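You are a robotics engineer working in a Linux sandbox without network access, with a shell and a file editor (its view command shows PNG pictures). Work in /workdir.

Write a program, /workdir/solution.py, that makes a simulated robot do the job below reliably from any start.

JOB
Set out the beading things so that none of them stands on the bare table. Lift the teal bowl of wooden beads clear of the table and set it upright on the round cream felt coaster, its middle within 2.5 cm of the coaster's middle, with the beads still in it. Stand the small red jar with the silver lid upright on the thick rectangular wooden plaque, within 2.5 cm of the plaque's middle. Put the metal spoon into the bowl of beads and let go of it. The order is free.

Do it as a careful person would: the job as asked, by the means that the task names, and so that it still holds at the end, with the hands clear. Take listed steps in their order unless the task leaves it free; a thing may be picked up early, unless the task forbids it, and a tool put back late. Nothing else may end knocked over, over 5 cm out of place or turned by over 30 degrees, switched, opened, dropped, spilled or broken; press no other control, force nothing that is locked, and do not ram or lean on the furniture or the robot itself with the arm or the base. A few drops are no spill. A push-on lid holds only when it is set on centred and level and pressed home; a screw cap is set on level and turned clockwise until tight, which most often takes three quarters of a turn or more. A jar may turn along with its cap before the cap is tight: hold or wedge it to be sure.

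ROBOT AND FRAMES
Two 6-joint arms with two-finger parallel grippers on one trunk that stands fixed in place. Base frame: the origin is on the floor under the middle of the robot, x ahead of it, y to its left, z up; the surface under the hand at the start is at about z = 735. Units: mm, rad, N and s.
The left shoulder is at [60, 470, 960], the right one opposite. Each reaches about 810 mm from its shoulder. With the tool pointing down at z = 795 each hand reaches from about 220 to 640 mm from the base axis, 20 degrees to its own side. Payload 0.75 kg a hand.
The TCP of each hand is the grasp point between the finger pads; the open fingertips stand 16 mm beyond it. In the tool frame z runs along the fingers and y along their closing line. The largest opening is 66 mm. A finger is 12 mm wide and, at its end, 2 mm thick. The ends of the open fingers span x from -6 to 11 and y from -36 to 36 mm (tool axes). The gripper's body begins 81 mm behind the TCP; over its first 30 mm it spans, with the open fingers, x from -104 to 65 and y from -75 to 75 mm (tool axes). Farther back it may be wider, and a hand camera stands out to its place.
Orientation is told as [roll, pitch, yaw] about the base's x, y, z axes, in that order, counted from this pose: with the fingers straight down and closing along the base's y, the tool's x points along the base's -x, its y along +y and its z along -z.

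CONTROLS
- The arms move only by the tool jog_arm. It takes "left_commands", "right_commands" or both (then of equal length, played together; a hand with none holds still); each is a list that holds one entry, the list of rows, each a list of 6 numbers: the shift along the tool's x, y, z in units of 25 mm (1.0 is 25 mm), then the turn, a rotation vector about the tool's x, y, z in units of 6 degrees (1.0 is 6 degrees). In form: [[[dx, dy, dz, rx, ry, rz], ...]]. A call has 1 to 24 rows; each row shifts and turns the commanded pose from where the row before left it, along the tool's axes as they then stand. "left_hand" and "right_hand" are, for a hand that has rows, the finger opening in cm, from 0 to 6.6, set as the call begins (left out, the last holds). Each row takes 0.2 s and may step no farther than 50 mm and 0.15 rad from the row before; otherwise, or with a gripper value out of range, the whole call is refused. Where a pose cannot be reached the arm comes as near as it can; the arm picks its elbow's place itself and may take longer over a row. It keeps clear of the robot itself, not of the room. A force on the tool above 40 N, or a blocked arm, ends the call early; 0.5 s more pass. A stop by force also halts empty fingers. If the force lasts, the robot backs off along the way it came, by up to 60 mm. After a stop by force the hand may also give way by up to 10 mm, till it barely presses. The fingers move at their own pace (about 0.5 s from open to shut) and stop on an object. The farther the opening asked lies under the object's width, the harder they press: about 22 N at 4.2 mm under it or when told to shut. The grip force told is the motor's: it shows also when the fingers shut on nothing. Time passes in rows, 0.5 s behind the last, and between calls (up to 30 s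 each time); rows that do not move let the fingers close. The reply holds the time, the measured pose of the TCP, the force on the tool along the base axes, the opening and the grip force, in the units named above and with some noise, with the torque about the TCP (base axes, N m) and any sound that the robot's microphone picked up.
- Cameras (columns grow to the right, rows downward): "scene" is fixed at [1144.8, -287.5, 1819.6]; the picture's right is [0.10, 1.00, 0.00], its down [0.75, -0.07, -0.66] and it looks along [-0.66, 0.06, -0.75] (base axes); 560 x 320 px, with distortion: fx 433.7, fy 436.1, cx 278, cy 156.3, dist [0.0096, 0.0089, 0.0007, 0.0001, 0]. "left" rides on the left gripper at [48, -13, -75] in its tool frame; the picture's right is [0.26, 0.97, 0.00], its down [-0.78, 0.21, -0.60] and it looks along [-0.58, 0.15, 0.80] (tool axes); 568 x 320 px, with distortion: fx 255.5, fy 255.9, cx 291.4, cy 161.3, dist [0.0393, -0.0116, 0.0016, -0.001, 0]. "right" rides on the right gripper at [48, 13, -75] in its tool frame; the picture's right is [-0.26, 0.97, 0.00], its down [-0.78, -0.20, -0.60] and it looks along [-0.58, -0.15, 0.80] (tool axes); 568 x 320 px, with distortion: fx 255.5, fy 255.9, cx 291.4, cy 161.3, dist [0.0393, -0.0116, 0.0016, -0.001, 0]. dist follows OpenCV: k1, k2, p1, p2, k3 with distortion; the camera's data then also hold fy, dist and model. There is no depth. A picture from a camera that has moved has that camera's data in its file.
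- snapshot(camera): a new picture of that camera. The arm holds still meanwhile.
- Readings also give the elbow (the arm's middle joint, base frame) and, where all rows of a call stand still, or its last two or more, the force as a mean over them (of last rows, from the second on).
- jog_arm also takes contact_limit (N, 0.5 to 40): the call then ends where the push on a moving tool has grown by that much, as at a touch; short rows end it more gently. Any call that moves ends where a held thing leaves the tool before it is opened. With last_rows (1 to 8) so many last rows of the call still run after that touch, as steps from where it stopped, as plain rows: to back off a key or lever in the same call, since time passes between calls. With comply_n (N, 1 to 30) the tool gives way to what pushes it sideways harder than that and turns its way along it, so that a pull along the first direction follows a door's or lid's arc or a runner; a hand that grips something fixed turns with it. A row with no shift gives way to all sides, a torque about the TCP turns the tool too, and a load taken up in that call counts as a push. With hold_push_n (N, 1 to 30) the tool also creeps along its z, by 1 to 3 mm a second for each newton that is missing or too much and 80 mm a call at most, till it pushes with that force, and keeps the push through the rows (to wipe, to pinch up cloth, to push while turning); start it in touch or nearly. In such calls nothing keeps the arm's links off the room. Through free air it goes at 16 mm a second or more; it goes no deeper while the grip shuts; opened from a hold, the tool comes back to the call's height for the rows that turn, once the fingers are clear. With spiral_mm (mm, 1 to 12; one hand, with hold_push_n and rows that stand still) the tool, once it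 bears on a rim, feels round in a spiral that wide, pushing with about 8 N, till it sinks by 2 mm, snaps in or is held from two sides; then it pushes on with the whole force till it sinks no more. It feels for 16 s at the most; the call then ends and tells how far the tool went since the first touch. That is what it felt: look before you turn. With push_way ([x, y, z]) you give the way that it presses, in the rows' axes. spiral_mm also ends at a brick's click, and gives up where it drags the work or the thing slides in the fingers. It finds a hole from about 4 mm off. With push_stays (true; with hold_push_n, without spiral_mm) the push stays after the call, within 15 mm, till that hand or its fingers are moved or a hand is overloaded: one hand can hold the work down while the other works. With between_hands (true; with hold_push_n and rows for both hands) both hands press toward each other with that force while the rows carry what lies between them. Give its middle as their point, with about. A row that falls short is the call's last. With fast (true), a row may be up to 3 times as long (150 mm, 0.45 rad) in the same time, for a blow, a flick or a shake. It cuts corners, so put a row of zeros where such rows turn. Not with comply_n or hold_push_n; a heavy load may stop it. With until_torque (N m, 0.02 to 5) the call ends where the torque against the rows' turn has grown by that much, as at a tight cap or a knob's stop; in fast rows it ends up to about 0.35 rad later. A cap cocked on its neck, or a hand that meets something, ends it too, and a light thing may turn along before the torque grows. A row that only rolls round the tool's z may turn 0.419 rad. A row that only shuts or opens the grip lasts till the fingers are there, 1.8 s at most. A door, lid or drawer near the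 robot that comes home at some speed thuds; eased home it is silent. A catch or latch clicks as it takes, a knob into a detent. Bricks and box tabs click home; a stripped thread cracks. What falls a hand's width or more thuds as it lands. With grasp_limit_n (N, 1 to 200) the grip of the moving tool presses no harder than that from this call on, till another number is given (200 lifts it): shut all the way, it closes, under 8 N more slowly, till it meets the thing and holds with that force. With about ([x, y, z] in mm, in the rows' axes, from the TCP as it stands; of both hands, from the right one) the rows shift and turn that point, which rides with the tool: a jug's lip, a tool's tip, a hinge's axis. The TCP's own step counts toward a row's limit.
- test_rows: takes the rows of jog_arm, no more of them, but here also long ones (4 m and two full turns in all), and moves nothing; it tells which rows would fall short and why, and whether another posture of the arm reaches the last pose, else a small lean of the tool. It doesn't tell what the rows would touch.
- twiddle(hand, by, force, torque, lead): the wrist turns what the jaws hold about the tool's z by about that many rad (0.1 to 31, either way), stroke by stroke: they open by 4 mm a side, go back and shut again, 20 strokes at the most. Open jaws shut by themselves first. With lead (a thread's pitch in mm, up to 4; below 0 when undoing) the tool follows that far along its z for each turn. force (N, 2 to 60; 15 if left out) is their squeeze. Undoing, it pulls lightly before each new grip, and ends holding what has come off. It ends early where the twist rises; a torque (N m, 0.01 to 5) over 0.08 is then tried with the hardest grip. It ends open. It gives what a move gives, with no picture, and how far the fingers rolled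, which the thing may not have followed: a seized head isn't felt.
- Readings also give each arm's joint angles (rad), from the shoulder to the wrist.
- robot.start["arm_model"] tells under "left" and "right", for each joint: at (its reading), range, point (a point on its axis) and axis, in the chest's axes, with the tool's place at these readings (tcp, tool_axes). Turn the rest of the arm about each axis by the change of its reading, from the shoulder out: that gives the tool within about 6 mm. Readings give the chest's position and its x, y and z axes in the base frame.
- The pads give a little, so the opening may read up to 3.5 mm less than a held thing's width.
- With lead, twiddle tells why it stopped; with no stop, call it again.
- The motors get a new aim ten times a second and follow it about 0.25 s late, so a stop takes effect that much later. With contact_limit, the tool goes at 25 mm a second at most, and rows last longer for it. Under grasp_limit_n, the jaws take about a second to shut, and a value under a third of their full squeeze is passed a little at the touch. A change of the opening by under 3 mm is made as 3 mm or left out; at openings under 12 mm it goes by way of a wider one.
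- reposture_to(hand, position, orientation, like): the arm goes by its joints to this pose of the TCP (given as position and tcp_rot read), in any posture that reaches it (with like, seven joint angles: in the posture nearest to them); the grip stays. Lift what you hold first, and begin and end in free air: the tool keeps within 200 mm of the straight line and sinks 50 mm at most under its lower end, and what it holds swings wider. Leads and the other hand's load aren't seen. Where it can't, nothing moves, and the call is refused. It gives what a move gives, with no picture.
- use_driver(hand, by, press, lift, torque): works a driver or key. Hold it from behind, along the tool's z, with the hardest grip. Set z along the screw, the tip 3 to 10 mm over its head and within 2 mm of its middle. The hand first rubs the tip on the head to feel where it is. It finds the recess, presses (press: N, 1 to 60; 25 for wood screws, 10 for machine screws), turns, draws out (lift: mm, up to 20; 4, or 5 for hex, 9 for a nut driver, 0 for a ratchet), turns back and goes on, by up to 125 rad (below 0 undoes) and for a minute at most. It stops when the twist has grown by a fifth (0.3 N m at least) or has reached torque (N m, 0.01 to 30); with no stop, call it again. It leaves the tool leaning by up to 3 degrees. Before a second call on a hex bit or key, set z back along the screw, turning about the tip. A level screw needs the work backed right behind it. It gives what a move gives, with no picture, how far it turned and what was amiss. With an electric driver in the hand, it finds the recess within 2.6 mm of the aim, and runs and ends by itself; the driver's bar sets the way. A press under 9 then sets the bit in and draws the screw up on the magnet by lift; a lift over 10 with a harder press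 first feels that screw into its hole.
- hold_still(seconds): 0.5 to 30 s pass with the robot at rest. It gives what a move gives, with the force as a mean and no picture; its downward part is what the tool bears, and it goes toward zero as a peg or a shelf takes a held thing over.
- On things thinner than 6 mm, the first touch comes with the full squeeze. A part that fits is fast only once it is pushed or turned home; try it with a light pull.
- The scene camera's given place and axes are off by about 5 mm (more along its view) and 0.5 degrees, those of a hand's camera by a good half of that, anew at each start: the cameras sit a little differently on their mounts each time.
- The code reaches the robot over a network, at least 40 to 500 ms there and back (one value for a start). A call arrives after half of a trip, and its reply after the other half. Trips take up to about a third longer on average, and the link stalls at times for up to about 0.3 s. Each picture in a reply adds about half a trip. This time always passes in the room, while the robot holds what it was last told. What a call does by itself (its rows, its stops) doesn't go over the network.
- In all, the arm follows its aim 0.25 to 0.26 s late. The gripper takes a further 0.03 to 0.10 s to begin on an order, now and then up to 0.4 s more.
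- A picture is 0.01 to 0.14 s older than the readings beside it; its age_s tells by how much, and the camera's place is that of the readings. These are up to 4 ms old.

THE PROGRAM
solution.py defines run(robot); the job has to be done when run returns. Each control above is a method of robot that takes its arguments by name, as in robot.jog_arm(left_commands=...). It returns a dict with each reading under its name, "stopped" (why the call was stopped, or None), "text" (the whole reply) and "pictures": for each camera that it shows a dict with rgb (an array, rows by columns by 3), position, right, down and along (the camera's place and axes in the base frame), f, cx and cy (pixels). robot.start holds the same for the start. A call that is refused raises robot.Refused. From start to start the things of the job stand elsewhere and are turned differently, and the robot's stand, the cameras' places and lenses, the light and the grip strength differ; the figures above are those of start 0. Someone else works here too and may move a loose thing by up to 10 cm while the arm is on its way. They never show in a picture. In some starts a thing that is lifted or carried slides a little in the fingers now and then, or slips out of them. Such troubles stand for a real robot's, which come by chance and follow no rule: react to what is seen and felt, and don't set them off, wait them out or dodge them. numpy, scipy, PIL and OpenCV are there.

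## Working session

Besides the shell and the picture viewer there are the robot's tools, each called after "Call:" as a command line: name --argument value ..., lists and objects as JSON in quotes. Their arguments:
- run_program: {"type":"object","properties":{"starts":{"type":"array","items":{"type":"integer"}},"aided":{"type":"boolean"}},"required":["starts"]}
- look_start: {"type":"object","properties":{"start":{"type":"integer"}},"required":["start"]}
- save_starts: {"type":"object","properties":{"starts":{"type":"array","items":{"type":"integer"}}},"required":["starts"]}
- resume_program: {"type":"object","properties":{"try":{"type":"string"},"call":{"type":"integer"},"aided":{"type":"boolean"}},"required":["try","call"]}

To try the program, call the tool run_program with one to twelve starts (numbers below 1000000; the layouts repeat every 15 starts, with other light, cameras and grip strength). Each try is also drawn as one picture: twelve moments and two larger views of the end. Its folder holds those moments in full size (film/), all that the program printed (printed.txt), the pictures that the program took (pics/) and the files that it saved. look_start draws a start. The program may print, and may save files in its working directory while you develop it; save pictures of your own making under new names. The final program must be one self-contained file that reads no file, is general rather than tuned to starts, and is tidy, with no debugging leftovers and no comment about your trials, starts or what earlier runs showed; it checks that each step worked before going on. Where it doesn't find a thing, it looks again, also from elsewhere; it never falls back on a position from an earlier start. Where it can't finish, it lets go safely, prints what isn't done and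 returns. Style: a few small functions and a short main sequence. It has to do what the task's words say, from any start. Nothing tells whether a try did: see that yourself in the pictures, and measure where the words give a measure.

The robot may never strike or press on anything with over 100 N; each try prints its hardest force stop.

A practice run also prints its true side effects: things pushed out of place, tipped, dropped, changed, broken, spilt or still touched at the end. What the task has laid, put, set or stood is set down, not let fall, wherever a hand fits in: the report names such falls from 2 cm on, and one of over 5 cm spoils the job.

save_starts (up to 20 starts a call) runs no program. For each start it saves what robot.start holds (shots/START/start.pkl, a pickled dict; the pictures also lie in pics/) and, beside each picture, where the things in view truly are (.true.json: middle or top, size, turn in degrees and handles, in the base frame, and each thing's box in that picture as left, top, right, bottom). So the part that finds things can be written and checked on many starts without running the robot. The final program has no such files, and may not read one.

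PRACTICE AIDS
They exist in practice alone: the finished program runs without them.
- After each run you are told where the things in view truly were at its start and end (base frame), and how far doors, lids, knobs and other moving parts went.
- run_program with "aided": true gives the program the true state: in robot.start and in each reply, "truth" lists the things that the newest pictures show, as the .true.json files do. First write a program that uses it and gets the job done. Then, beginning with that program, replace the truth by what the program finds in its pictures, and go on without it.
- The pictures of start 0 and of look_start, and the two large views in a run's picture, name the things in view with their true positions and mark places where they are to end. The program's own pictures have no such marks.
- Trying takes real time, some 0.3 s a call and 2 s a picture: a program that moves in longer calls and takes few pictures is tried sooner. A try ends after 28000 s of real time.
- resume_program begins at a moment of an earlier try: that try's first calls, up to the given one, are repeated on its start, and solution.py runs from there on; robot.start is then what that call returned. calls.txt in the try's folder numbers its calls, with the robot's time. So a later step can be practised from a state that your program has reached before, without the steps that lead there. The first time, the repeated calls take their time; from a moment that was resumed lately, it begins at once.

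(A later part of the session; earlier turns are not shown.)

```bash
cd /workdir && n=$(grep -n "plan spoon right 1.6" runs/050_start185/log.txt | cut -d: -f1); grep -E "snap scene|MOVED|^plan|search (bowl|coaster)|sight" runs/050_start185/log.txt | cut -c1-220 | tail -42; echo; sed -n "$((n+45)),$((n+85))p" runs/050_start185/log.txt | cut -c1-170
```

```text
search bowl [ 384.74 -355.38  747.      0.06] 1.09  err [-2.3  2.6] z 0.0 tyaw 130.0
search coaster None 0.0 
plan spoon right 14.0 [ 9.26 -2.45 13.02] [ 24.    27.     0.   274.45 105.  ] [ 335. -200.  735.    0.] off [-1.35  4.15  0.    0.  ] 
sight spoon [522.32  28.7  735.     4.78] 1.38  err [-4.7 -1.3] z 0.0 tyaw -85.0
MOVED spoon [523.0, 31.0, 742.0] [463.0, 63.0, 742.0] -85.0 -84.0
sight spoon None 0.0 
#179 snap scene {'bowl': (387, -358, 775, 0), 'coaster': (394, -351, 741, 0), 'jar': (528, -280, 784, 0), 'plaque': (537, -281, 743, 0), 'spoon': (463, 63, 742, 18)}
search bowl [ 384.55 -356.72  747.      0.36] 1.08  err [-2.5  1.3] z 0.0 tyaw 130.0
search coaster None 0.0 
plan spoon left 8.7 [-15.5   -2.12  15.19] [ 16.     9.     0.   273.99 210.  ] [335. -50. 735.   0.] off [-1.58  2.75  0.    0.  ] 
sight spoon [460.67  43.71 735.     4.78] 1.35  err [ -2.3 -19.3] z 4.0 tyaw -84.0
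sight spoon [455.58  47.57 735.     4.79] 1.36  err [ -7.4 -15.4] z 4.0 tyaw -84.0
#214 snap scene {'bowl': (387, -358, 775, 0), 'coaster': (394, -351, 741, 0), 'jar': (528, -280, 784, 0), 'plaque': (537, -281, 743, 0), 'spoon': (350, -37, 778, 17)}
search bowl [ 384.5  -356.83  747.      0.08] 1.09  err [-2.5  1.2] z 0.0 tyaw 130.0
#261 snap scene {'bowl': (387, -358, 775, 0), 'coaster': (394, -351, 741, 0), 'jar': (528, -280, 784, 0), 'plaque': (537, -281, 743, 0), 'spoon': (349, -37, 742, 18)}
search bowl [ 384.76 -360.09  747.      0.17] 1.09  err [-2.2 -2.1] z 0.0 tyaw 130.0
search coaster None 0.0 
plan spoon right 1.6 [-18.   0.  16.] [  0.     0.     0.   209.24  15.  ] None off [-1.33 -0.59  0.    0.  ] 
sight bowl [ 372.7  -349.08  747.      0.17] 0.85  err [-14.3   8.9] z 0.0 tyaw 130.0
sight spoon [339.06 -35.48 735.     3.56] 1.28  err [-9.9  1.5] z 4.0 tyaw -150.0
sight spoon [342.67 -39.49 735.     3.55] 1.29  err [-6.3 -2.5] z 4.0 tyaw -150.0
#306 snap scene {'bowl': (406, -408, 773, 3), 'coaster': (395, -352, 742, 2), 'jar': (528, -280, 784, 0), 'plaque': (537, -281, 743, 0), 'spoon': (348, -358, 821, 95)}
search bowl [ 385.31 -400.1   735.      0.48] 1.05  err [-20.7   7.9] z -6.0 tyaw 146.0
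#309 snap scene {'bowl': (433, -457, 763, 0), 'coaster': (395, -352, 741, 0), 'jar': (528, -280, 784, 0), 'plaque': (537, -281, 743, 0), 'spoon': (360, -413, 806, 95)}
search bowl [ 420.17 -449.27  735.     -0.03] 1.09  err [-12.8   7.7] z 0.0 tyaw 152.0
#311 snap scene {'bowl': (434, -460, 763, 0), 'coaster': (395, -352, 741, 0), 'jar': (528, -280, 784, 0), 'plaque': (537, -281, 743, 0), 'spoon': (398, -457, 812, 94)}
search bowl [ 423.49 -454.33  735.      0.41] 0.84  err [-10.5   5.7] z 0.0 tyaw 155.0
#339 snap scene {'bowl': (429, -460, 763, 0), 'coaster': (395, -352, 741, 0), 'jar': (528, -280, 784, 0), 'plaque': (537, -281, 743, 0), 'spoon': (395, -458, 778, 95)}
search bowl [ 426.39 -462.18  735.      0.06] 1.05  err [-2.6 -2.2] z 0.0 tyaw 154.0
search coaster [ 391.08 -350.73  735.     -0.07] 0.93  err [-3.9  1.3] z 0.0 tyaw 103.0
sight handle [ 354.69 -453.16  735.      0.3 ] 0.53 
plan bowl right 0.6 [ 0. 64. 43.] [-16.   0.   0. 285.  15.] None off [-3.38  0.92  0.    0.  ] 
sight coaster [ 378.31 -353.9   735.      0.13] 0.77  err [-16.7  -1.9] z 0.0 tyaw 103.0
sight bowl [ 426.35 -447.37  735.      0.06] 0.88  err [-2.6 12.6] z 0.0 tyaw 154.0
sight bowl [ 423.09 -445.28  735.      0.06] 0.92  err [-5.9 14.7] z 0.0 tyaw 154.0
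#381 snap scene {'bowl': (384, -347, 838, 6), 'coaster': (395, -352, 741, 0), 'jar': (528, -280, 784, 0), 'plaque': (537, -281, 743, 0), 'spoon': (359, -377, 853, 79)}
search coaster [ 378.62 -352.85  735.     -0.11] 0.6  err [-16.4  -0.8] z 0.0 tyaw 103.0
sight bowl [ 367.3  -350.35  747.      0.26] 0.88  err [-15.7  -3.4] z 1.0 tyaw -133.0
#424 snap scene {'bowl': (383, -347, 774, 0), 'coaster': (395, -352, 741, 0), 'jar': (528, -280, 784, 0), 'plaque': (537, -281, 743, 0), 'spoon': (361, -377, 790, 81)}
search bowl [ 378.04 -346.58  747.      0.46] 1.07  err [-5.   0.4] z 1.0 tyaw -133.0
search coaster None 0.0 
sight handle [ 334.88 -401.4   747.      1.3 ] 0.93 

wayout spoon [0. 0. 0.] 
  #301 r t372.9 n5 [353.8, -36.7, 780.7] [   1   -2 -157] F [1.9, 4.4, -7.7] w 1.8 28.0 HELD spoon [-11.  -1.  12.] tilt 98 
  #302 r t374.2 n3 [358.1, -32.0, 806.7] [   0    0 -157] F [1.5, 1.9, -8.3] w 1.8 27.6 HELD spoon [-8. -1. 27.] tilt 101 
  #303 r t378.2 n16 [385.5, -204.1, 876.7] [ 12   2 110] F [13.0, 11.3, -2.7] w 1.8 28.1 HELD spoon [-12.  -1.  27.] tilt 106 
  #304 r t382.0 n16 [342.4, -347.4, 852.1] [ 3 25 17] F [13.0, 6.4, -2.3] w 1.8 28.0 HELD spoon [-17.  -3.  25.] tilt 97 
  #305 r t383.0 n1 [341.9, -355.9, 850.5] [ 0 26 15] F [9.7, 7.7, -1.1] w 1.8 28.0 HELD spoon [-18.  -3.  24.] tilt 95 
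#306 snap scene {'bowl': (406, -408, 773, 3), 'coaster': (395, -352, 742, 2), 'jar': (528, -280, 784, 0), 'plaque': (537, -281, 743, 0), 'spoon': (348, -358, 821, 95)}
search bowl [ 385.31 -400.1   735.      0.48] 1.05  err [-20.7   7.9] z -6.0 tyaw 146.0
  #307 r t387.5 n16 [356.2, -410.3, 844.0] [ 0 25 14] F [2.5, 3.0, 6.0] w 1.8 27.9 HELD spoon [-18.  -3.  22.] tilt 95 
  #308 r t388.4 n1 [352.6, -411.7, 834.1] [ 0 26 15] F [-7.0, -1.7, 2.4] w 1.8 28.1 HELD spoon [-18.  -3.  21.] tilt 95 
#309 snap scene {'bowl': (433, -457, 763, 0), 'coaster': (395, -352, 741, 0), 'jar': (528, -280, 784, 0), 'plaque': (537, -281, 743, 0), 'spoon': (360, -413, 806, 95)}
search bowl [ 420.17 -449.27  735.     -0.03] 1.09  err [-12.8   7.7] z 0.0 tyaw 152.0
  #310 r t394.5 n24 [390.8, -455.2, 838.6] [ 0 26 15] F [3.0, 1.3, 5.0] w 1.8 28.0 HELD spoon [-18.  -3.  21.] tilt 94 
#311 snap scene {'bowl': (434, -460, 763, 0), 'coaster': (395, -352, 741, 0), 'jar': (528, -280, 784, 0), 'plaque': (537, -281, 743, 0), 'spoon': (398, -457, 812, 94)}
search bowl [ 423.49 -454.33  735.      0.41] 0.84  err [-10.5   5.7] z 0.0 tyaw 155.0
  #312 r t395.9 n1 [390.4, -456.1, 835.4] [ 0 26 15] F [3.5, 0.8, 5.1] w 1.8 27.5 HELD spoon [-17.  -3.  21.] tilt 94 
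  #313 r t396.8 n1 [390.2, -456.6, 832.1] [ 0 26 15] F [2.8, 1.0, 5.4] w 1.8 28.0 HELD spoon [-17.  -3.  22.] tilt 94 
  #314 r t397.7 n1 [390.6, -458.5, 829.1] [ 0 26 15] F [3.8, 1.3, 5.1] w 1.8 28.1 HELD spoon [-17.  -3.  21.] tilt 95 
  #315 r t398.6 n1 [389.1, -458.2, 825.6] [ 0 26 15] F [3.3, -0.2, 5.5] w 1.8 28.1 HELD spoon [-17.  -3.  21.] tilt 95 
  #316 r t399.5 n1 [388.9, -458.3, 823.1] [ 0 26 15] F [4.0, 1.2, 5.4] w 1.8 28.0 HELD spoon [-17.  -3.  21.] tilt 95 
  #317 r t400.4 n1 [388.5, -458.3, 821.2] [ 0 26 15] F [0.5, 0.1, 7.5] w 1.8 28.2 HELD spoon [-18.  -3.  20.] tilt 95 
  #318 r t401.3 n1 [388.9, -458.2, 817.9] [ 0 26 15] F [1.2, -0.9, 8.0] w 1.8 28.4 HELD spoon [-18.  -3.  19.] tilt 95 
  #319 r t402.2 n1 [388.9, -458.2, 814.5] [ 0 26 15] F [-1.0, -0.1, 8.4] w 1.8 27.4 HELD spoon [-18.  -3.  19.] tilt 94 
  #320 r t403.0 n1 [389.1, -458.0, 811.0] [ 0 26 15] F [0.2, -1.7, 7.2] w 1.8 27.6 HELD spoon [-18.  -2.  17.] tilt 94 
  #321 r t403.9 n1 [389.3, -457.8, 807.8] [ 0 26 15] F [0.3, -0.9, 7.7] w 1.8 28.1 HELD spoon [-19.  -2.  16.] tilt 93 
  #322 r t404.8 n1 [389.4, -458.0, 805.7] [ 0 26 15] F [-0.4, -0.3, 6.9] w 1.8 28.0 HELD spoon [-19.  -1.  16.] tilt 93 
  #323 r t405.7 n1 [389.6, -457.7, 802.7] [ 0 26 15] F [2.6, -0.2, 7.1] w 1.8 28.3 HELD spoon [-19.  -2.  15.] tilt 93 
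  #324 r t406.6 n1 [389.1, -457.7, 799.9] [ 0 26 15] F [3.8, -0.4, 7.4] w 1.8 27.9 HELD spoon [-19.  -2.  14.] tilt 93 
  #325 r t407.5 n1 [389.0, -457.9, 797.9] [ 0 26 15] F [2.1, -0.2, 9.8] w 1.8 27.9 HELD spoon [-19.  -2.  13.] tilt 92 
lower [13.2  9.7  6.5  4.4  1.4 -1.4 -3.4] [7.7 6.9 7.1 7.4 9.8] 7.2 15 
put spoon [ 389.1  -457.6   801.27    0.      0.45    0.26] [-0.1  -0.3  -3.37 -0.    0.   -0.  ] 
  #326 r t409.2 n4 [389.4, -457.5, 796.0] [ 0 26 15] F [1.9, -1.0, 5.1] w 31.7 0.1  
  #327 r t410.1 n1 [387.8, -457.5, 796.5] [ 0 26 15] F [7.9, -0.6, -1.8] w 31.7 0.0  
  #328 r t410.9 n1 [385.1, -458.2, 797.6] [ 0 27 15] F [4.3, -0.7, -7.0] w 31.7 0.0  
  #329 r t411.8 n1 [385.5, -457.6, 804.0] [ 0 27 15] F [8.5, 0.8, -8.3] w 31.7 0.0  
  #330 r t412.7 n1 [384.6, -457.6, 809.6] [ 0 27 15] F [-2.3, -1.7, -8.6] w 31.7 0.0  
  #331 r t413.6 n1 [386.4, -457.3, 816.4] [ 0 27 15] F [-1.7, 0.0, -8.7] w 31.7 0.0  
  #332 r t414.5 n1 [388.6, -457.3, 824.5] [ 0 26 15] F [1.4, -1.1, -8.2] w 31.7 0.0  
  #333 r t415.4 n1 [387.8, -457.2, 830.9] [ 0 26 15] F [-1.9, -0.7, -9.1] w 31.7 0.0  
  #334 r t416.3 n1 [388.0, -457.4, 837.3] [ 0 26 15] F [-1.7, -0.2, -9.3] w 31.7 0.1  
  #335 r t417.3 n1 [388.8, -457.2, 844.5] [ 0 26 15] F [-1.7, -0.2, -8.0] w 31.7 0.1  
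```

```bash
cd /workdir && grep -E "snap scene|^plan|search (bowl)|sight (bowl|coaster)" runs/050_start181/log.txt | cut -c1-200 | tail -22
```

```text
search bowl [333.67   5.36 735.     0.07] 1.02  err [ 7.7 -5.6] z 0.0 tyaw -151.0
plan bowl right 0.9 [  0. -64.  43.] [ 16.   0.   0.  15. 105.] None off [ 6.25 -4.98  0.    0.  ] 
sight coaster [ 334.94 -181.33  735.      0.04] 0.86  err [ 9.9 -8.3] z 0.0 tyaw 108.0
sight bowl [329.39   5.76 735.     0.07] 1.01  err [ 3.4 -5.2] z 0.0 tyaw -151.0
sight bowl [326.38   5.89 735.     0.07] 0.97  err [ 0.4 -5.1] z 0.0 tyaw -151.0
#136 snap scene {'bowl': (335, -183, 826, 4), 'coaster': (325, -173, 741, 0), 'jar': (524, -288, 784, 0), 'plaque': (523, -280, 743, 0), 'spoon': (568, -46, 742, 0)}
sight bowl [ 339.53 -186.03  747.      1.83] 0.89  err [ 4.5 -1. ] z 0.0 tyaw -57.0
#177 snap scene {'bowl': (335, -185, 775, 0), 'coaster': (325, -173, 741, 0), 'jar': (524, -288, 784, 0), 'plaque': (523, -280, 743, 0), 'spoon': (568, -46, 742, 0)}
search bowl [ 339.9  -189.25  747.      0.09] 1.02  err [ 4.9 -4.3] z 0.0 tyaw -57.0
plan spoon right 3.8 [-35.26  -0.87  14.12] [  8.   -27.     0.     5.02  60.  ] None off [ 6.31 -5.15  0.    0.  ] 
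sight bowl [ 333.9  -190.85  747.      0.09] 1.02  err [-1.1 -5.8] z 0.0 tyaw -57.0
#215 snap scene {'bowl': (335, -185, 775, 0), 'coaster': (325, -173, 741, 0), 'jar': (524, -288, 784, 0), 'plaque': (523, -280, 743, 0), 'spoon': (318, -212, 830, 24)}
search bowl [ 333.82 -191.08  747.      0.2 ] 1.01  err [-1.2 -6.1] z 0.0 tyaw -57.0
#239 snap scene {'bowl': (334, -191, 774, 0), 'coaster': (325, -173, 741, 0), 'jar': (524, -288, 784, 0), 'plaque': (523, -280, 743, 0), 'spoon': (317, -214, 792, 24)}
search bowl [ 339.68 -196.05  747.     -0.08] 0.85  err [ 5.7 -5. ] z 1.0 tyaw -61.0
plan bowl right 0.8 [ 0. 64. 43.] [-16.   0.   0. 345.  15.] None off [ 5.37 -5.04  0.    0.  ] 
sight bowl [ 339.48 -195.12  747.     -0.08] 0.89  err [ 5.5 -4.1] z 1.0 tyaw -61.0
sight bowl [ 342.4  -192.55  747.     -0.08] 0.82  err [ 8.4 -1.6] z 1.0 tyaw -61.0
#275 snap scene {'bowl': (320, -176, 827, 1), 'coaster': (325, -173, 741, 0), 'jar': (524, -288, 784, 0), 'plaque': (523, -280, 743, 0), 'spoon': (316, -204, 844, 23)}
sight bowl [ 325.37 -175.74  747.      0.26] 0.69  err [ 6.4 -0.7] z 0.0 tyaw -35.0
#320 snap scene {'bowl': (319, -175, 775, 0), 'coaster': (325, -173, 741, 0), 'jar': (524, -288, 784, 0), 'plaque': (523, -280, 743, 0), 'spoon': (314, -202, 792, 24)}
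search bowl [ 324.91 -180.48  747.      0.18] 0.85  err [ 5.9 -5.5] z 0.0 tyaw -35.0
```

```bash
cd /workdir/tmp && grep -n "hover\|goal_of\|Handling\|\.rest" ../dev/p*.py && sed -n '/^Handling = /,/^YAWS/p' ../dev/p2_plan.py && sed -n '/^def put_costs/,/^def choose/p' ../dev/p2_plan.py && sed -n '/^def deliver/,/^def put_back/p' ../dev/p3_job.py
```

```text
../dev/p2_plan.py:48:# hover: how high it is brought in over its goal, which leaves room for a slide in the fingers.
../dev/p2_plan.py:49:Handling = namedtuple("Handling", "base grips rest balls hover")
../dev/p2_plan.py:51:    "jar": Handling(
../dev/p2_plan.py:56:    "fallen jar": Handling(
../dev/p2_plan.py:61:    "bowl": Handling(
../dev/p2_plan.py:66:    "spoon": Handling(
../dev/p2_plan.py:186:    place, rest = (places[base], HANDLING[name].rest) if spot is None else (spot, (0, 0, 0, 0))
../dev/p3_job.py:240:        arm, (bowl, pose) = self.arms[self.spoon_plan.side], goal_of(self.spoon_plan, self.places)
../dev/p3_job.py:296:        arm, (place, pose) = room.arms[plan.side], goal_of(plan, room.places)
../dev/p3_job.py:300:        hover = raised(goal_of(plan, room.places)[1], HANDLING[plan.name].hover)
../dev/p3_job.py:301:        if strain(plan.side, hover, {}) > (leeway(plan) if room.setbacks else INFEASIBLE):
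../dev/p3_job.py:306:def goal_of(plan, places):
../dev/p3_job.py:309:    place, rest = (places[handling.base], handling.rest) if plan.spot is None else (plan.spot, (0, 0, 0, 0))
../dev/p3_job.py:362:        pose = goal_of(plan, room.places)[1]
../dev/p3_job.py:363:        arm.travel(raised(pose, HANDLING[name].hover), room.places, plan, within=5)
../dev/p3_job.py:399:        place = np.r_[goal_of(plan, room.places)[0][:3], plan.put_yaw]
Handling = namedtuple("Handling", "base grips rest balls hover")
HANDLING = {
    "jar": Handling(
        "plaque",
        [Grip(backed(np.array([0, 0, 55, 0, pitch, 0]), -15), 8 * (pitch + 0.2) ** 2, 66, (42, 56))
         for pitch in rad(np.arange(-45, 1, 7.5))],
        (0, 0, 16, 0), [(0, 0, 22, 30), (0, 0, 45, 30)], 48),
    "fallen jar": Handling(
        "plaque",
        [Grip(np.array([-4, 0, 25, 0, pitch, yaw]), 0, 66, (42, 56))
         for pitch in rad(np.arange(-60, 46, 7.5)) for yaw in (0, np.pi)],
        (-25, 0, 49, rad(90)), [(-11, 0, 25, 30), (11, 0, 25, 30)], 48),
    "bowl": Handling(
        "coaster",
        [Grip(np.array([0, -s * 64, 43, s * rad(16), pitch, 0]), 12 * pitch ** 2, 50, (1.5, 12))
         for s in (-1, 1) for pitch in rad([-24, -12, 0, 12, 24])],
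        (0, 0, 12, 0), [(42 * np.cos(a), 42 * np.sin(a), 32, 32) for a in rad(np.arange(0, 360, 45))], 52),
    "spoon": Handling(
        "bowl",  # the lower finger of a rolled hand is set nearer, to get under the stem
        [Grip(backed(np.array([x, 8 * roll * np.cos(yaw), 0, roll, pitch, yaw]), 16),
              25 * roll ** 2 + 4 * pitch ** 2 + abs(x + 18) / 25 + yaw / 6, 32, (0.8, 14))
         for x in (-28, -18, -8, 2) for roll in rad(np.arange(-40, 41, 8))
         for pitch in rad(np.arange(-54, 55, 9)) for yaw in (0, np.pi)],
        (-23, 0, 44, rad(26)), [(x, 0, 10, 14) for x in (-58, -20, 20, 56)], 35),
}
YAWS = rad(np.arange(0, 360, 15))
def put_costs(side, name, grips, places, spot=None):
    """The cost [yaw, grip] of setting the thing on its base, or at a spot on the table."""
    base = HANDLING[name].base
    place, rest = (places[base], HANDLING[name].rest) if spot is None else (spot, (0, 0, 0, 0))
    poses = holding(place, YAWS, grips, rest)
    stages = np.array([poses, raised(poses, NEAR), viewpoint(poses, place, NEAR)])
    costs = strain(side, stages, without(places, name, "handle"), touched=(base,) * (spot is None)).max(0)
    if base == "bowl" and spot is None:  # fingers that lean far would meet its rim
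        costs += 2 * INFEASIBLE * (np.hypot(1.4 * poses[..., 3], poses[..., 4]) > rad(43))
    return costs


def choose(name, places, spots=(None,), whim=0.0):
def deliver(room, arm, plan, shift):
    """Draws the gripped thing clear by the shift, lifts it, carries it over its goal and sets it down."""
    name = plan.name
    log("wayout", name, shift)  # DEV

    def check_grip():
        if not arm.holds(plan.grip):
            raise Trouble(f"the {name} is not in the fingers")

    check_grip()
    lifted = shifted(raised(arm.pose, CARRY), shift)
    if shift.any():
        arm.move(raised(lifted, 8 - CARRY), within=8)
    arm.move(lifted, within=6)
    for _ in range(3):
        check_grip()
        pose = goal_of(plan, room.places)[1]
        arm.travel(raised(pose, HANDLING[name].hover), room.places, plan, within=5)
        if not room.glance(HANDLING[name].base):
            break
    check_grip()
    arm.lower(pose, 3 if name == "spoon" and plan.spot is None else 12)
    log("put", name, pose, arm.pose - pose)  # DEV


def put_back(room, arm, plan, pose):
```

```bash
cd /workdir; wc -l dev/*.py; cat dev/p2_plan.py
```

```text
    7 dev/build.py
   27 dev/p0_head.py
  238 dev/p1_vision.py
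  267 dev/p2_plan.py
  430 dev/p3_job.py
  110 dev/p9_dev.py
 1079 total


# ---------------------------------------------------------------- planning

# Upright cylinders (radius, height) that enclose each thing. "handle" is the spoon's end on the bowl's rim.
BULK = {
    "jar": [(27, 66)], "bowl": [(70, 56)], "coaster": [(50, 12)], "plaque": [(72, 16)], "spoon": [(70, 14)],
    "fallen jar": [(42, 52)], "handle": [(28, 82)], "caddy": [(160, 162), (145, 225), (50, 385)],
}
# Balls (x, y, z, radius) that enclose the hand, in tool axes.
FINGER = [(0, -3, -5, 10), (0, 7, -35, 17), (0, 17, -65, 22)]  # y counts outward from its pad
BODY = ([(x, y, -101, 22) for x in (-15, 15) for y in (-55, 0, 55)]
        + [(48, 0, -90, 27), (-50, 0, -105, 32), (-80, 0, -110, 32), (0, 0, -150, 42), (0, 0, -200, 48)])


def tool_axes(poses):
    angles = np.asarray(poses, float)[..., [5, 3, 4]]
    turn = Rotation.from_euler("ZXY", angles.reshape(-1, 3)).as_matrix()
    return turn.reshape(angles.shape[:-1] + (3, 3)) * [-1, 1, -1]


def shifted(poses, shift):
    return poses + np.concatenate([shift, np.zeros_like(shift)], -1)


def raised(poses, height):
    return shifted(poses, np.array([0.0, 0.0, height]))


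def backed(poses, distance):
    """The poses drawn back along the fingers."""
    return shifted(poses, -distance * tool_axes(poses)[..., 2])


def viewpoint(poses, place, height):
    """The poses raised, and turned about the wrist so that the hand's camera has the thing at the place in view."""
    wrist = backed(raised(poses, height), HAND)
    x, y, z = np.moveaxis(place[:3] + [0, 0, 20] - wrist[..., :3], -1, 0)
    cos, sin = np.cos(poses[..., 5]), np.sin(poses[..., 5])
    wrist[..., 3] = np.arctan2(y * cos - x * sin, -z)
    wrist[..., 4] = rad(7) - np.arctan2(x * cos + y * sin, np.hypot(y * cos - x * sin, z))
    return backed(wrist, (wrist - raised(poses, height))[..., 2:3] / tool_axes(wrist)[..., 2:, 2])


# A hand pose in a thing's own axes, a handicap against choosing it, the fingers' opening and the range of widths held.
Grip = namedtuple("Grip", "pose handicap opening held")
# How each thing is handled. rest: its (x, y, z, tip) on its base; balls: its bulk in its own axes;
# hover: how high it is brought in over its goal, which leaves room for a slide in the fingers.
Handling = namedtuple("Handling", "base grips rest balls hover")
HANDLING = {
    "jar": Handling(
        "plaque",
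        [Grip(backed(np.array([0, 0, 55, 0, pitch, 0]), -15), 8 * (pitch + 0.2) ** 2, 66, (42, 56))
         for pitch in rad(np.arange(-45, 1, 7.5))],
        (0, 0, 16, 0), [(0, 0, 22, 30), (0, 0, 45, 30)], 48),
    "fallen jar": Handling(
        "plaque",
        [Grip(np.array([-4, 0, 25, 0, pitch, yaw]), 0, 66, (42, 56))
         for pitch in rad(np.arange(-60, 46, 7.5)) for yaw in (0, np.pi)],
        (-25, 0, 49, rad(90)), [(-11, 0, 25, 30), (11, 0, 25, 30)], 48),
    "bowl": Handling(
        "coaster",
        [Grip(np.array([0, -s * 64, 43, s * rad(16), pitch, 0]), 12 * pitch ** 2, 50, (1.5, 12))
         for s in (-1, 1) for pitch in rad([-24, -12, 0, 12, 24])],
        (0, 0, 12, 0), [(42 * np.cos(a), 42 * np.sin(a), 32, 32) for a in rad(np.arange(0, 360, 45))], 52),
    "spoon": Handling(
        "bowl",  # the lower finger of a rolled hand is set nearer, to get under the stem
        [Grip(backed(np.array([x, 8 * roll * np.cos(yaw), 0, roll, pitch, yaw]), 16),
              25 * roll ** 2 + 4 * pitch ** 2 + abs(x + 18) / 25 + yaw / 6, 32, (0.8, 14))
         for x in (-28, -18, -8, 2) for roll in rad(np.arange(-40, 41, 8))
         for pitch in rad(np.arange(-54, 55, 9)) for yaw in (0, np.pi)],
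        (-23, 0, 44, rad(26)), [(x, 0, 10, 14) for x in (-58, -20, 20, 56)], 35),
}
YAWS = rad(np.arange(0, 360, 15))
INFEASIBLE = 1000.0  # the cost from which on a pose is out of reach or meets something
TIGHT = 2000.0  # up to this cost, a pose only uses up the safety margins: it is a last resort
AWKWARD = 18.0  # the cost from which on the spoon may be drawn nearer first
UPPER_ARM, FOREARM, HAND = 306.0, 300.0, 200.0  # lengths from the shoulder to the elbow, the wrist and the TCP
# Shut fingertips set into the spoon's head, to draw it nearer.
DRAGS = [Grip(backed(np.r_[off + [46, 0, 7], 0, pitch, yaw], 9), 4 * pitch ** 2 + 6 * off.any(), 0, None)
         for off in np.vstack([np.zeros(3), ring(1, 0, 10) * [14, 7, 0]])
         for pitch in rad([-54, -45, -36, -27, 27, 36, 45, 54]) for yaw in rad(np.arange(0, 360, 7.5))]
RANDOM = np.random.default_rng(0)
CARRY = 54.0  # how high a load is lifted
NEAR, FAR = 58.0, 110.0  # how far the hand is raised to look
# A move. spot: a place on the table at which the thing is laid down on its way, or None for its base.
Plan = namedtuple("Plan", "cost name side grip pick_yaw put_yaw spot")


def leeway(plan):
    """The cost up to which a plan still goes ahead once a close look has corrected it."""
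    return max(plan.cost, INFEASIBLE) + 0.5 * INFEASIBLE


def free_spots(name, places, edge):
    """Places on the table that are well away from its near edge and from the other things."""
    spots = np.array([(x, y, TABLE, 0) for x, y in grid(np.array([edge + 195.0, 0.0]), 100, 350, 50)])
    return spots[clearance(spots[:, None, :3], 85, without(places, name)) > 0]


def holding(place, yaws, grips, rest=(0, 0, 0, 0)):
    """Hand poses [yaw, grip] that hold a thing at a place, or at its rest on a base at that place."""
    grips = np.array(grips, float).reshape(-1, 6)
    turn = Rotation.from_euler("z", np.reshape(yaws, (-1, 1))).as_matrix()
    tip = Rotation.from_euler("y", rest[3]).as_matrix()
    points = place[:3] + np.einsum("nij,gj->ngi", turn, grips[:, :3] @ tip.T + rest[:3])
    axes = (turn @ tip)[:, None] @ tool_axes(grips) * [-1, 1, -1]
    angles = Rotation.from_matrix(axes.reshape(-1, 3, 3)).as_euler("ZXY")[:, [1, 2, 0]]
    return np.concatenate([points, angles.reshape(points.shape)], -1)


def posture(side, poses, axes):
    """Elbow, wrist and the slack to each of the arm's limits (below zero: beyond it)."""
    fingers = axes[..., 2]
    wrist = poses[..., :3] - HAND * fingers
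    arm = wrist - SHOULDER[side]
    out, rise = np.hypot(arm[..., 0], arm[..., 1]), arm[..., 2]
    span = np.hypot(out, rise)
    cosine = (UPPER_ARM ** 2 + span ** 2 - FOREARM ** 2) / (2 * UPPER_ARM * span)
    slope = np.arctan2(rise, out) + np.arccos(np.clip(cosine, -1, 1))
    elbow = SHOULDER[side] + UPPER_ARM * np.stack(
        [np.cos(slope) * arm[..., 0] / out, np.cos(slope) * arm[..., 1] / out, np.sin(slope)], -1)
    forearm = (wrist - elbow) / np.linalg.norm(wrist - elbow, axis=-1, keepdims=True)
    hinge = np.cross(forearm, fingers)
    level = (hinge[..., 1] * arm[..., 0] - hinge[..., 0] * arm[..., 1]) / out
    bend = np.arctan2(level, (forearm * fingers).sum(-1))
    spin = np.arctan2((hinge * axes[..., 0]).sum(-1), (hinge * axes[..., 1]).sum(-1))
    reach = np.where(rise < 46, 302 + np.sqrt(np.maximum(FOREARM ** 2 - (rise - 46) ** 2, 0)),  # shoulder at its stop
                     np.sqrt(np.maximum(604 ** 2 - rise ** 2, 0)))
    slack = [np.maximum(reach - out - 13, 0) / 9, (reach - out - 13) / 14, (out - 150) / 25, (bend - 0.25) / 0.12,
             (2.1 - bend) / 0.1, np.minimum((2.9 - abs(spin)) / 0.12, 4.5 - abs(spin))]
    return elbow, wrist, slack


def clearance(centres, radii, places, floor=False):
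    """Least gap between balls [..., ball] and the things, the robot's platform and maybe the table."""
    x, y, z = np.moveaxis(centres, -1, 0)
    gaps = [np.hypot(np.maximum(x - 160, 0), np.maximum(z - 833, 0))]
    if floor:
        gaps.append(z - TABLE)
    for name, place in places.items():
        off = np.hypot(x - place[0], y - place[1])
        gaps += [np.hypot(np.maximum(off - r, 0), np.maximum(z - place[2] - h, 0)) for r, h in BULK[name]]
    return (np.min(gaps, axis=0) - radii).min(-1)


def strain(side, poses, places, touched=(), load=(), opening=66):
    """Cost of each pose: it grows near the arm's limits and near things that are not to be touched."""
    axes = tool_axes(poses)
    elbow, wrist, slack = posture(side, poses, axes)
    others = {name: place for name, place in places.items() if name not in touched}
    fingers = [(x, way * (y + opening / 2), z, radius) for x, y, z, radius in FINGER for way in (-1, 1)]
    for balls, things, floor in ((fingers + list(load), others, False), (BODY, places, True)):
        balls = np.array(balls, float)
        centres = poses[..., None, :3] + np.einsum("...ij,bj->...bi", axes, balls[:, :3])
        slack.append((clearance(centres, balls[:, 3], things, floor) - 4) / 14)
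    slack.append((clearance(np.linspace(elbow, wrist, 5, axis=-2), 45, places) - 4) / 20)
    least = np.min(slack, axis=0)
    return 5 * np.exp(-np.maximum(slack, 0)).sum(0) + (least < 0) * INFEASIBLE * (1 - least)


def load_balls(plan):
    """The held thing's bulk in tool axes."""
    pose = plan.grip.pose
    return [(*(tool_axes(pose).T @ (ball[:3] - pose[:3])), ball[3]) for ball in HANDLING[plan.name].balls]


def without(places, *names):
    return {name: place for name, place in places.items() if name not in names}


def pick_costs(side, name, grips, places):
    """The yaws at which the thing can be taken, and the cost [yaw, grip] of that."""
    yaws = places[name][3:] if LOOKS[name].period else YAWS
    poses = holding(places[name], yaws, [grip.pose for grip in grips])
    looking = np.array([viewpoint(poses, places[name], height) for height in (NEAR, FAR)])
    taking, touched = np.array([poses, raised(poses, NEAR)]), (name, "coaster", "plaque")
    costs = np.maximum(strain(side, looking, places, touched),
                       strain(side, taking, places, touched, opening=grips[0].opening)).max(0)
    return yaws, costs + [grip.handicap for grip in grips]


def put_costs(side, name, grips, places, spot=None):
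    """The cost [yaw, grip] of setting the thing on its base, or at a spot on the table."""
    base = HANDLING[name].base
    place, rest = (places[base], HANDLING[name].rest) if spot is None else (spot, (0, 0, 0, 0))
    poses = holding(place, YAWS, grips, rest)
    stages = np.array([poses, raised(poses, NEAR), viewpoint(poses, place, NEAR)])
    costs = strain(side, stages, without(places, name, "handle"), touched=(base,) * (spot is None)).max(0)
    if base == "bowl" and spot is None:  # fingers that lean far would meet its rim
        costs += 2 * INFEASIBLE * (np.hypot(1.4 * poses[..., 3], poses[..., 4]) > rad(43))
    return costs


def choose(name, places, spots=(None,), whim=0.0):
    """The cheapest way to bring the thing to its base, or to one of the spots. A whim varies the choice."""
    grips = HANDLING[name].grips
    poses, plans = np.array([grip.pose for grip in grips]), []
    for side in SHOULDER:
        yaws, picks = pick_costs(side, name, grips, places)
        picks += whim * RANDOM.random(picks.shape)
        fit = np.argsort(picks.min(0))[:120 // len(spots) + 8]
        for spot in spots:
            puts = put_costs(side, name, poses[fit], places, spot)
            costs = picks.min(0)[fit] + puts.min(0)
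            best = costs.argmin()
            further = 0 if spot is None else apart(spot, places.get(HANDLING[name].base, spot)) / 100
            plans.append(Plan(costs[best] + further, name, side, grips[fit[best]], yaws[picks[:, fit[best]].argmin()],
                              YAWS[puts[:, best].argmin()], spot))
    return min(plans, key=lambda plan: plan.cost)


def drawn(poses):
    """The poses at the end of a drag: drawn back level, and more upright."""
    way = tool_axes(poses)[..., 2] * [1, 1, 0]
    return shifted(poses, -90 * way / np.linalg.norm(way, axis=-1, keepdims=True)) * [1, 1, 1, 1, 0.6, 1]


def choose_drag(places, whim):
    """The cheapest way to draw the spoon nearer."""
    spoon, poses, plans = places["spoon"], [grip.pose for grip in DRAGS], []
    for side in SHOULDER:
        ends = strain(side, drawn(holding(spoon, spoon[3], poses)), without(places, "spoon"), opening=0)
        costs = np.maximum(pick_costs(side, "spoon", DRAGS, places)[1], ends)[0] + whim * RANDOM.random(len(DRAGS))
        plans.append(Plan(costs.min(), "spoon", side, DRAGS[costs.argmin()], None, None, spoon))
    return min(plans, key=lambda plan: plan.cost)


def way_out(plan, pose, places):
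    """The level shift after which the held thing can rise without catching under a neighbour's rim."""
    shifts = np.vstack([ring(distance, 0, 16) for distance in (0, 15, 30, 45, 60)])
    costs = strain(plan.side, shifted(raised(pose, 10), shifts), without(places, plan.name, "handle"),
                   touched=("coaster", "plaque", "spoon"), load=load_balls(plan), opening=plan.grip.held[1])
    return shifts[0 if costs[0] < INFEASIBLE else (costs + np.linalg.norm(shifts, axis=1) / 10).argmin()]


def polar(side, pose, order="XYZ"):
    """A pose as seen from the shoulder: bearing, distance, height and three angles."""
    x, y = pose[:2] - SHOULDER[side][:2]
    bearing = np.arctan2(y, x)
    turn = Rotation.from_euler("ZXY", [pose[5] - bearing, pose[3], pose[4]])
    return np.r_[bearing, np.hypot(x, y), pose[2], turn.as_euler(order)]


def between(side, start, goal, count, detour=(0, 0, 0), keep_level=False):
    """Poses from start to goal that swing round the shoulder, with a detour in bearing, distance and height."""
    order, share = "ZXY" if keep_level else "XYZ", np.linspace(0, 1, count + 1)[:, None]
    path = (1 - share) * polar(side, start, order) + share * polar(side, goal, order)
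    bearing, distance, z = (path[:, :3] + np.minimum(1, 4 * np.minimum(share, 1 - share)) * detour).T
    yaw, roll, pitch = Rotation.from_euler(order, path[:, 3:]).as_euler("ZXY").T
    x, y = SHOULDER[side][:2]
    return np.c_[x + distance * np.cos(bearing), y + distance * np.sin(bearing), z, roll, pitch, yaw + bearing]


def route(side, start, goal, places, load=None):
    """The easiest free path. A load, given by its plan, is kept low and over the table, so that it cannot fall far."""
    detours = np.array([(swing, out, up) for swing in (0, -0.25, 0.25) for out in (0, -50, 50, -100, 100, -160)
                        for up in (0, 20, 45, 90, 140)])
    keep_level = load is not None and load.name != "spoon"
    paths = np.array([between(side, start, goal, 16, detour, keep_level) for detour in detours])
    if load:
        costs = strain(side, paths[:, 1:-1], without(places, load.name, "handle"), load=load_balls(load))
        costs += np.maximum(min(start[0], goal[0]) - paths[:, 1:-1, 0], 0) / 5
    else:
        costs = strain(side, paths[:, 1:-1], places)
    fuss = abs(detours - [0, 0, 0 if load else 20]) @ [6, 0.015, 0.15 if load else 0.01]
    return paths[(costs.max(1) + costs.mean(1) + fuss).argmin()]
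```

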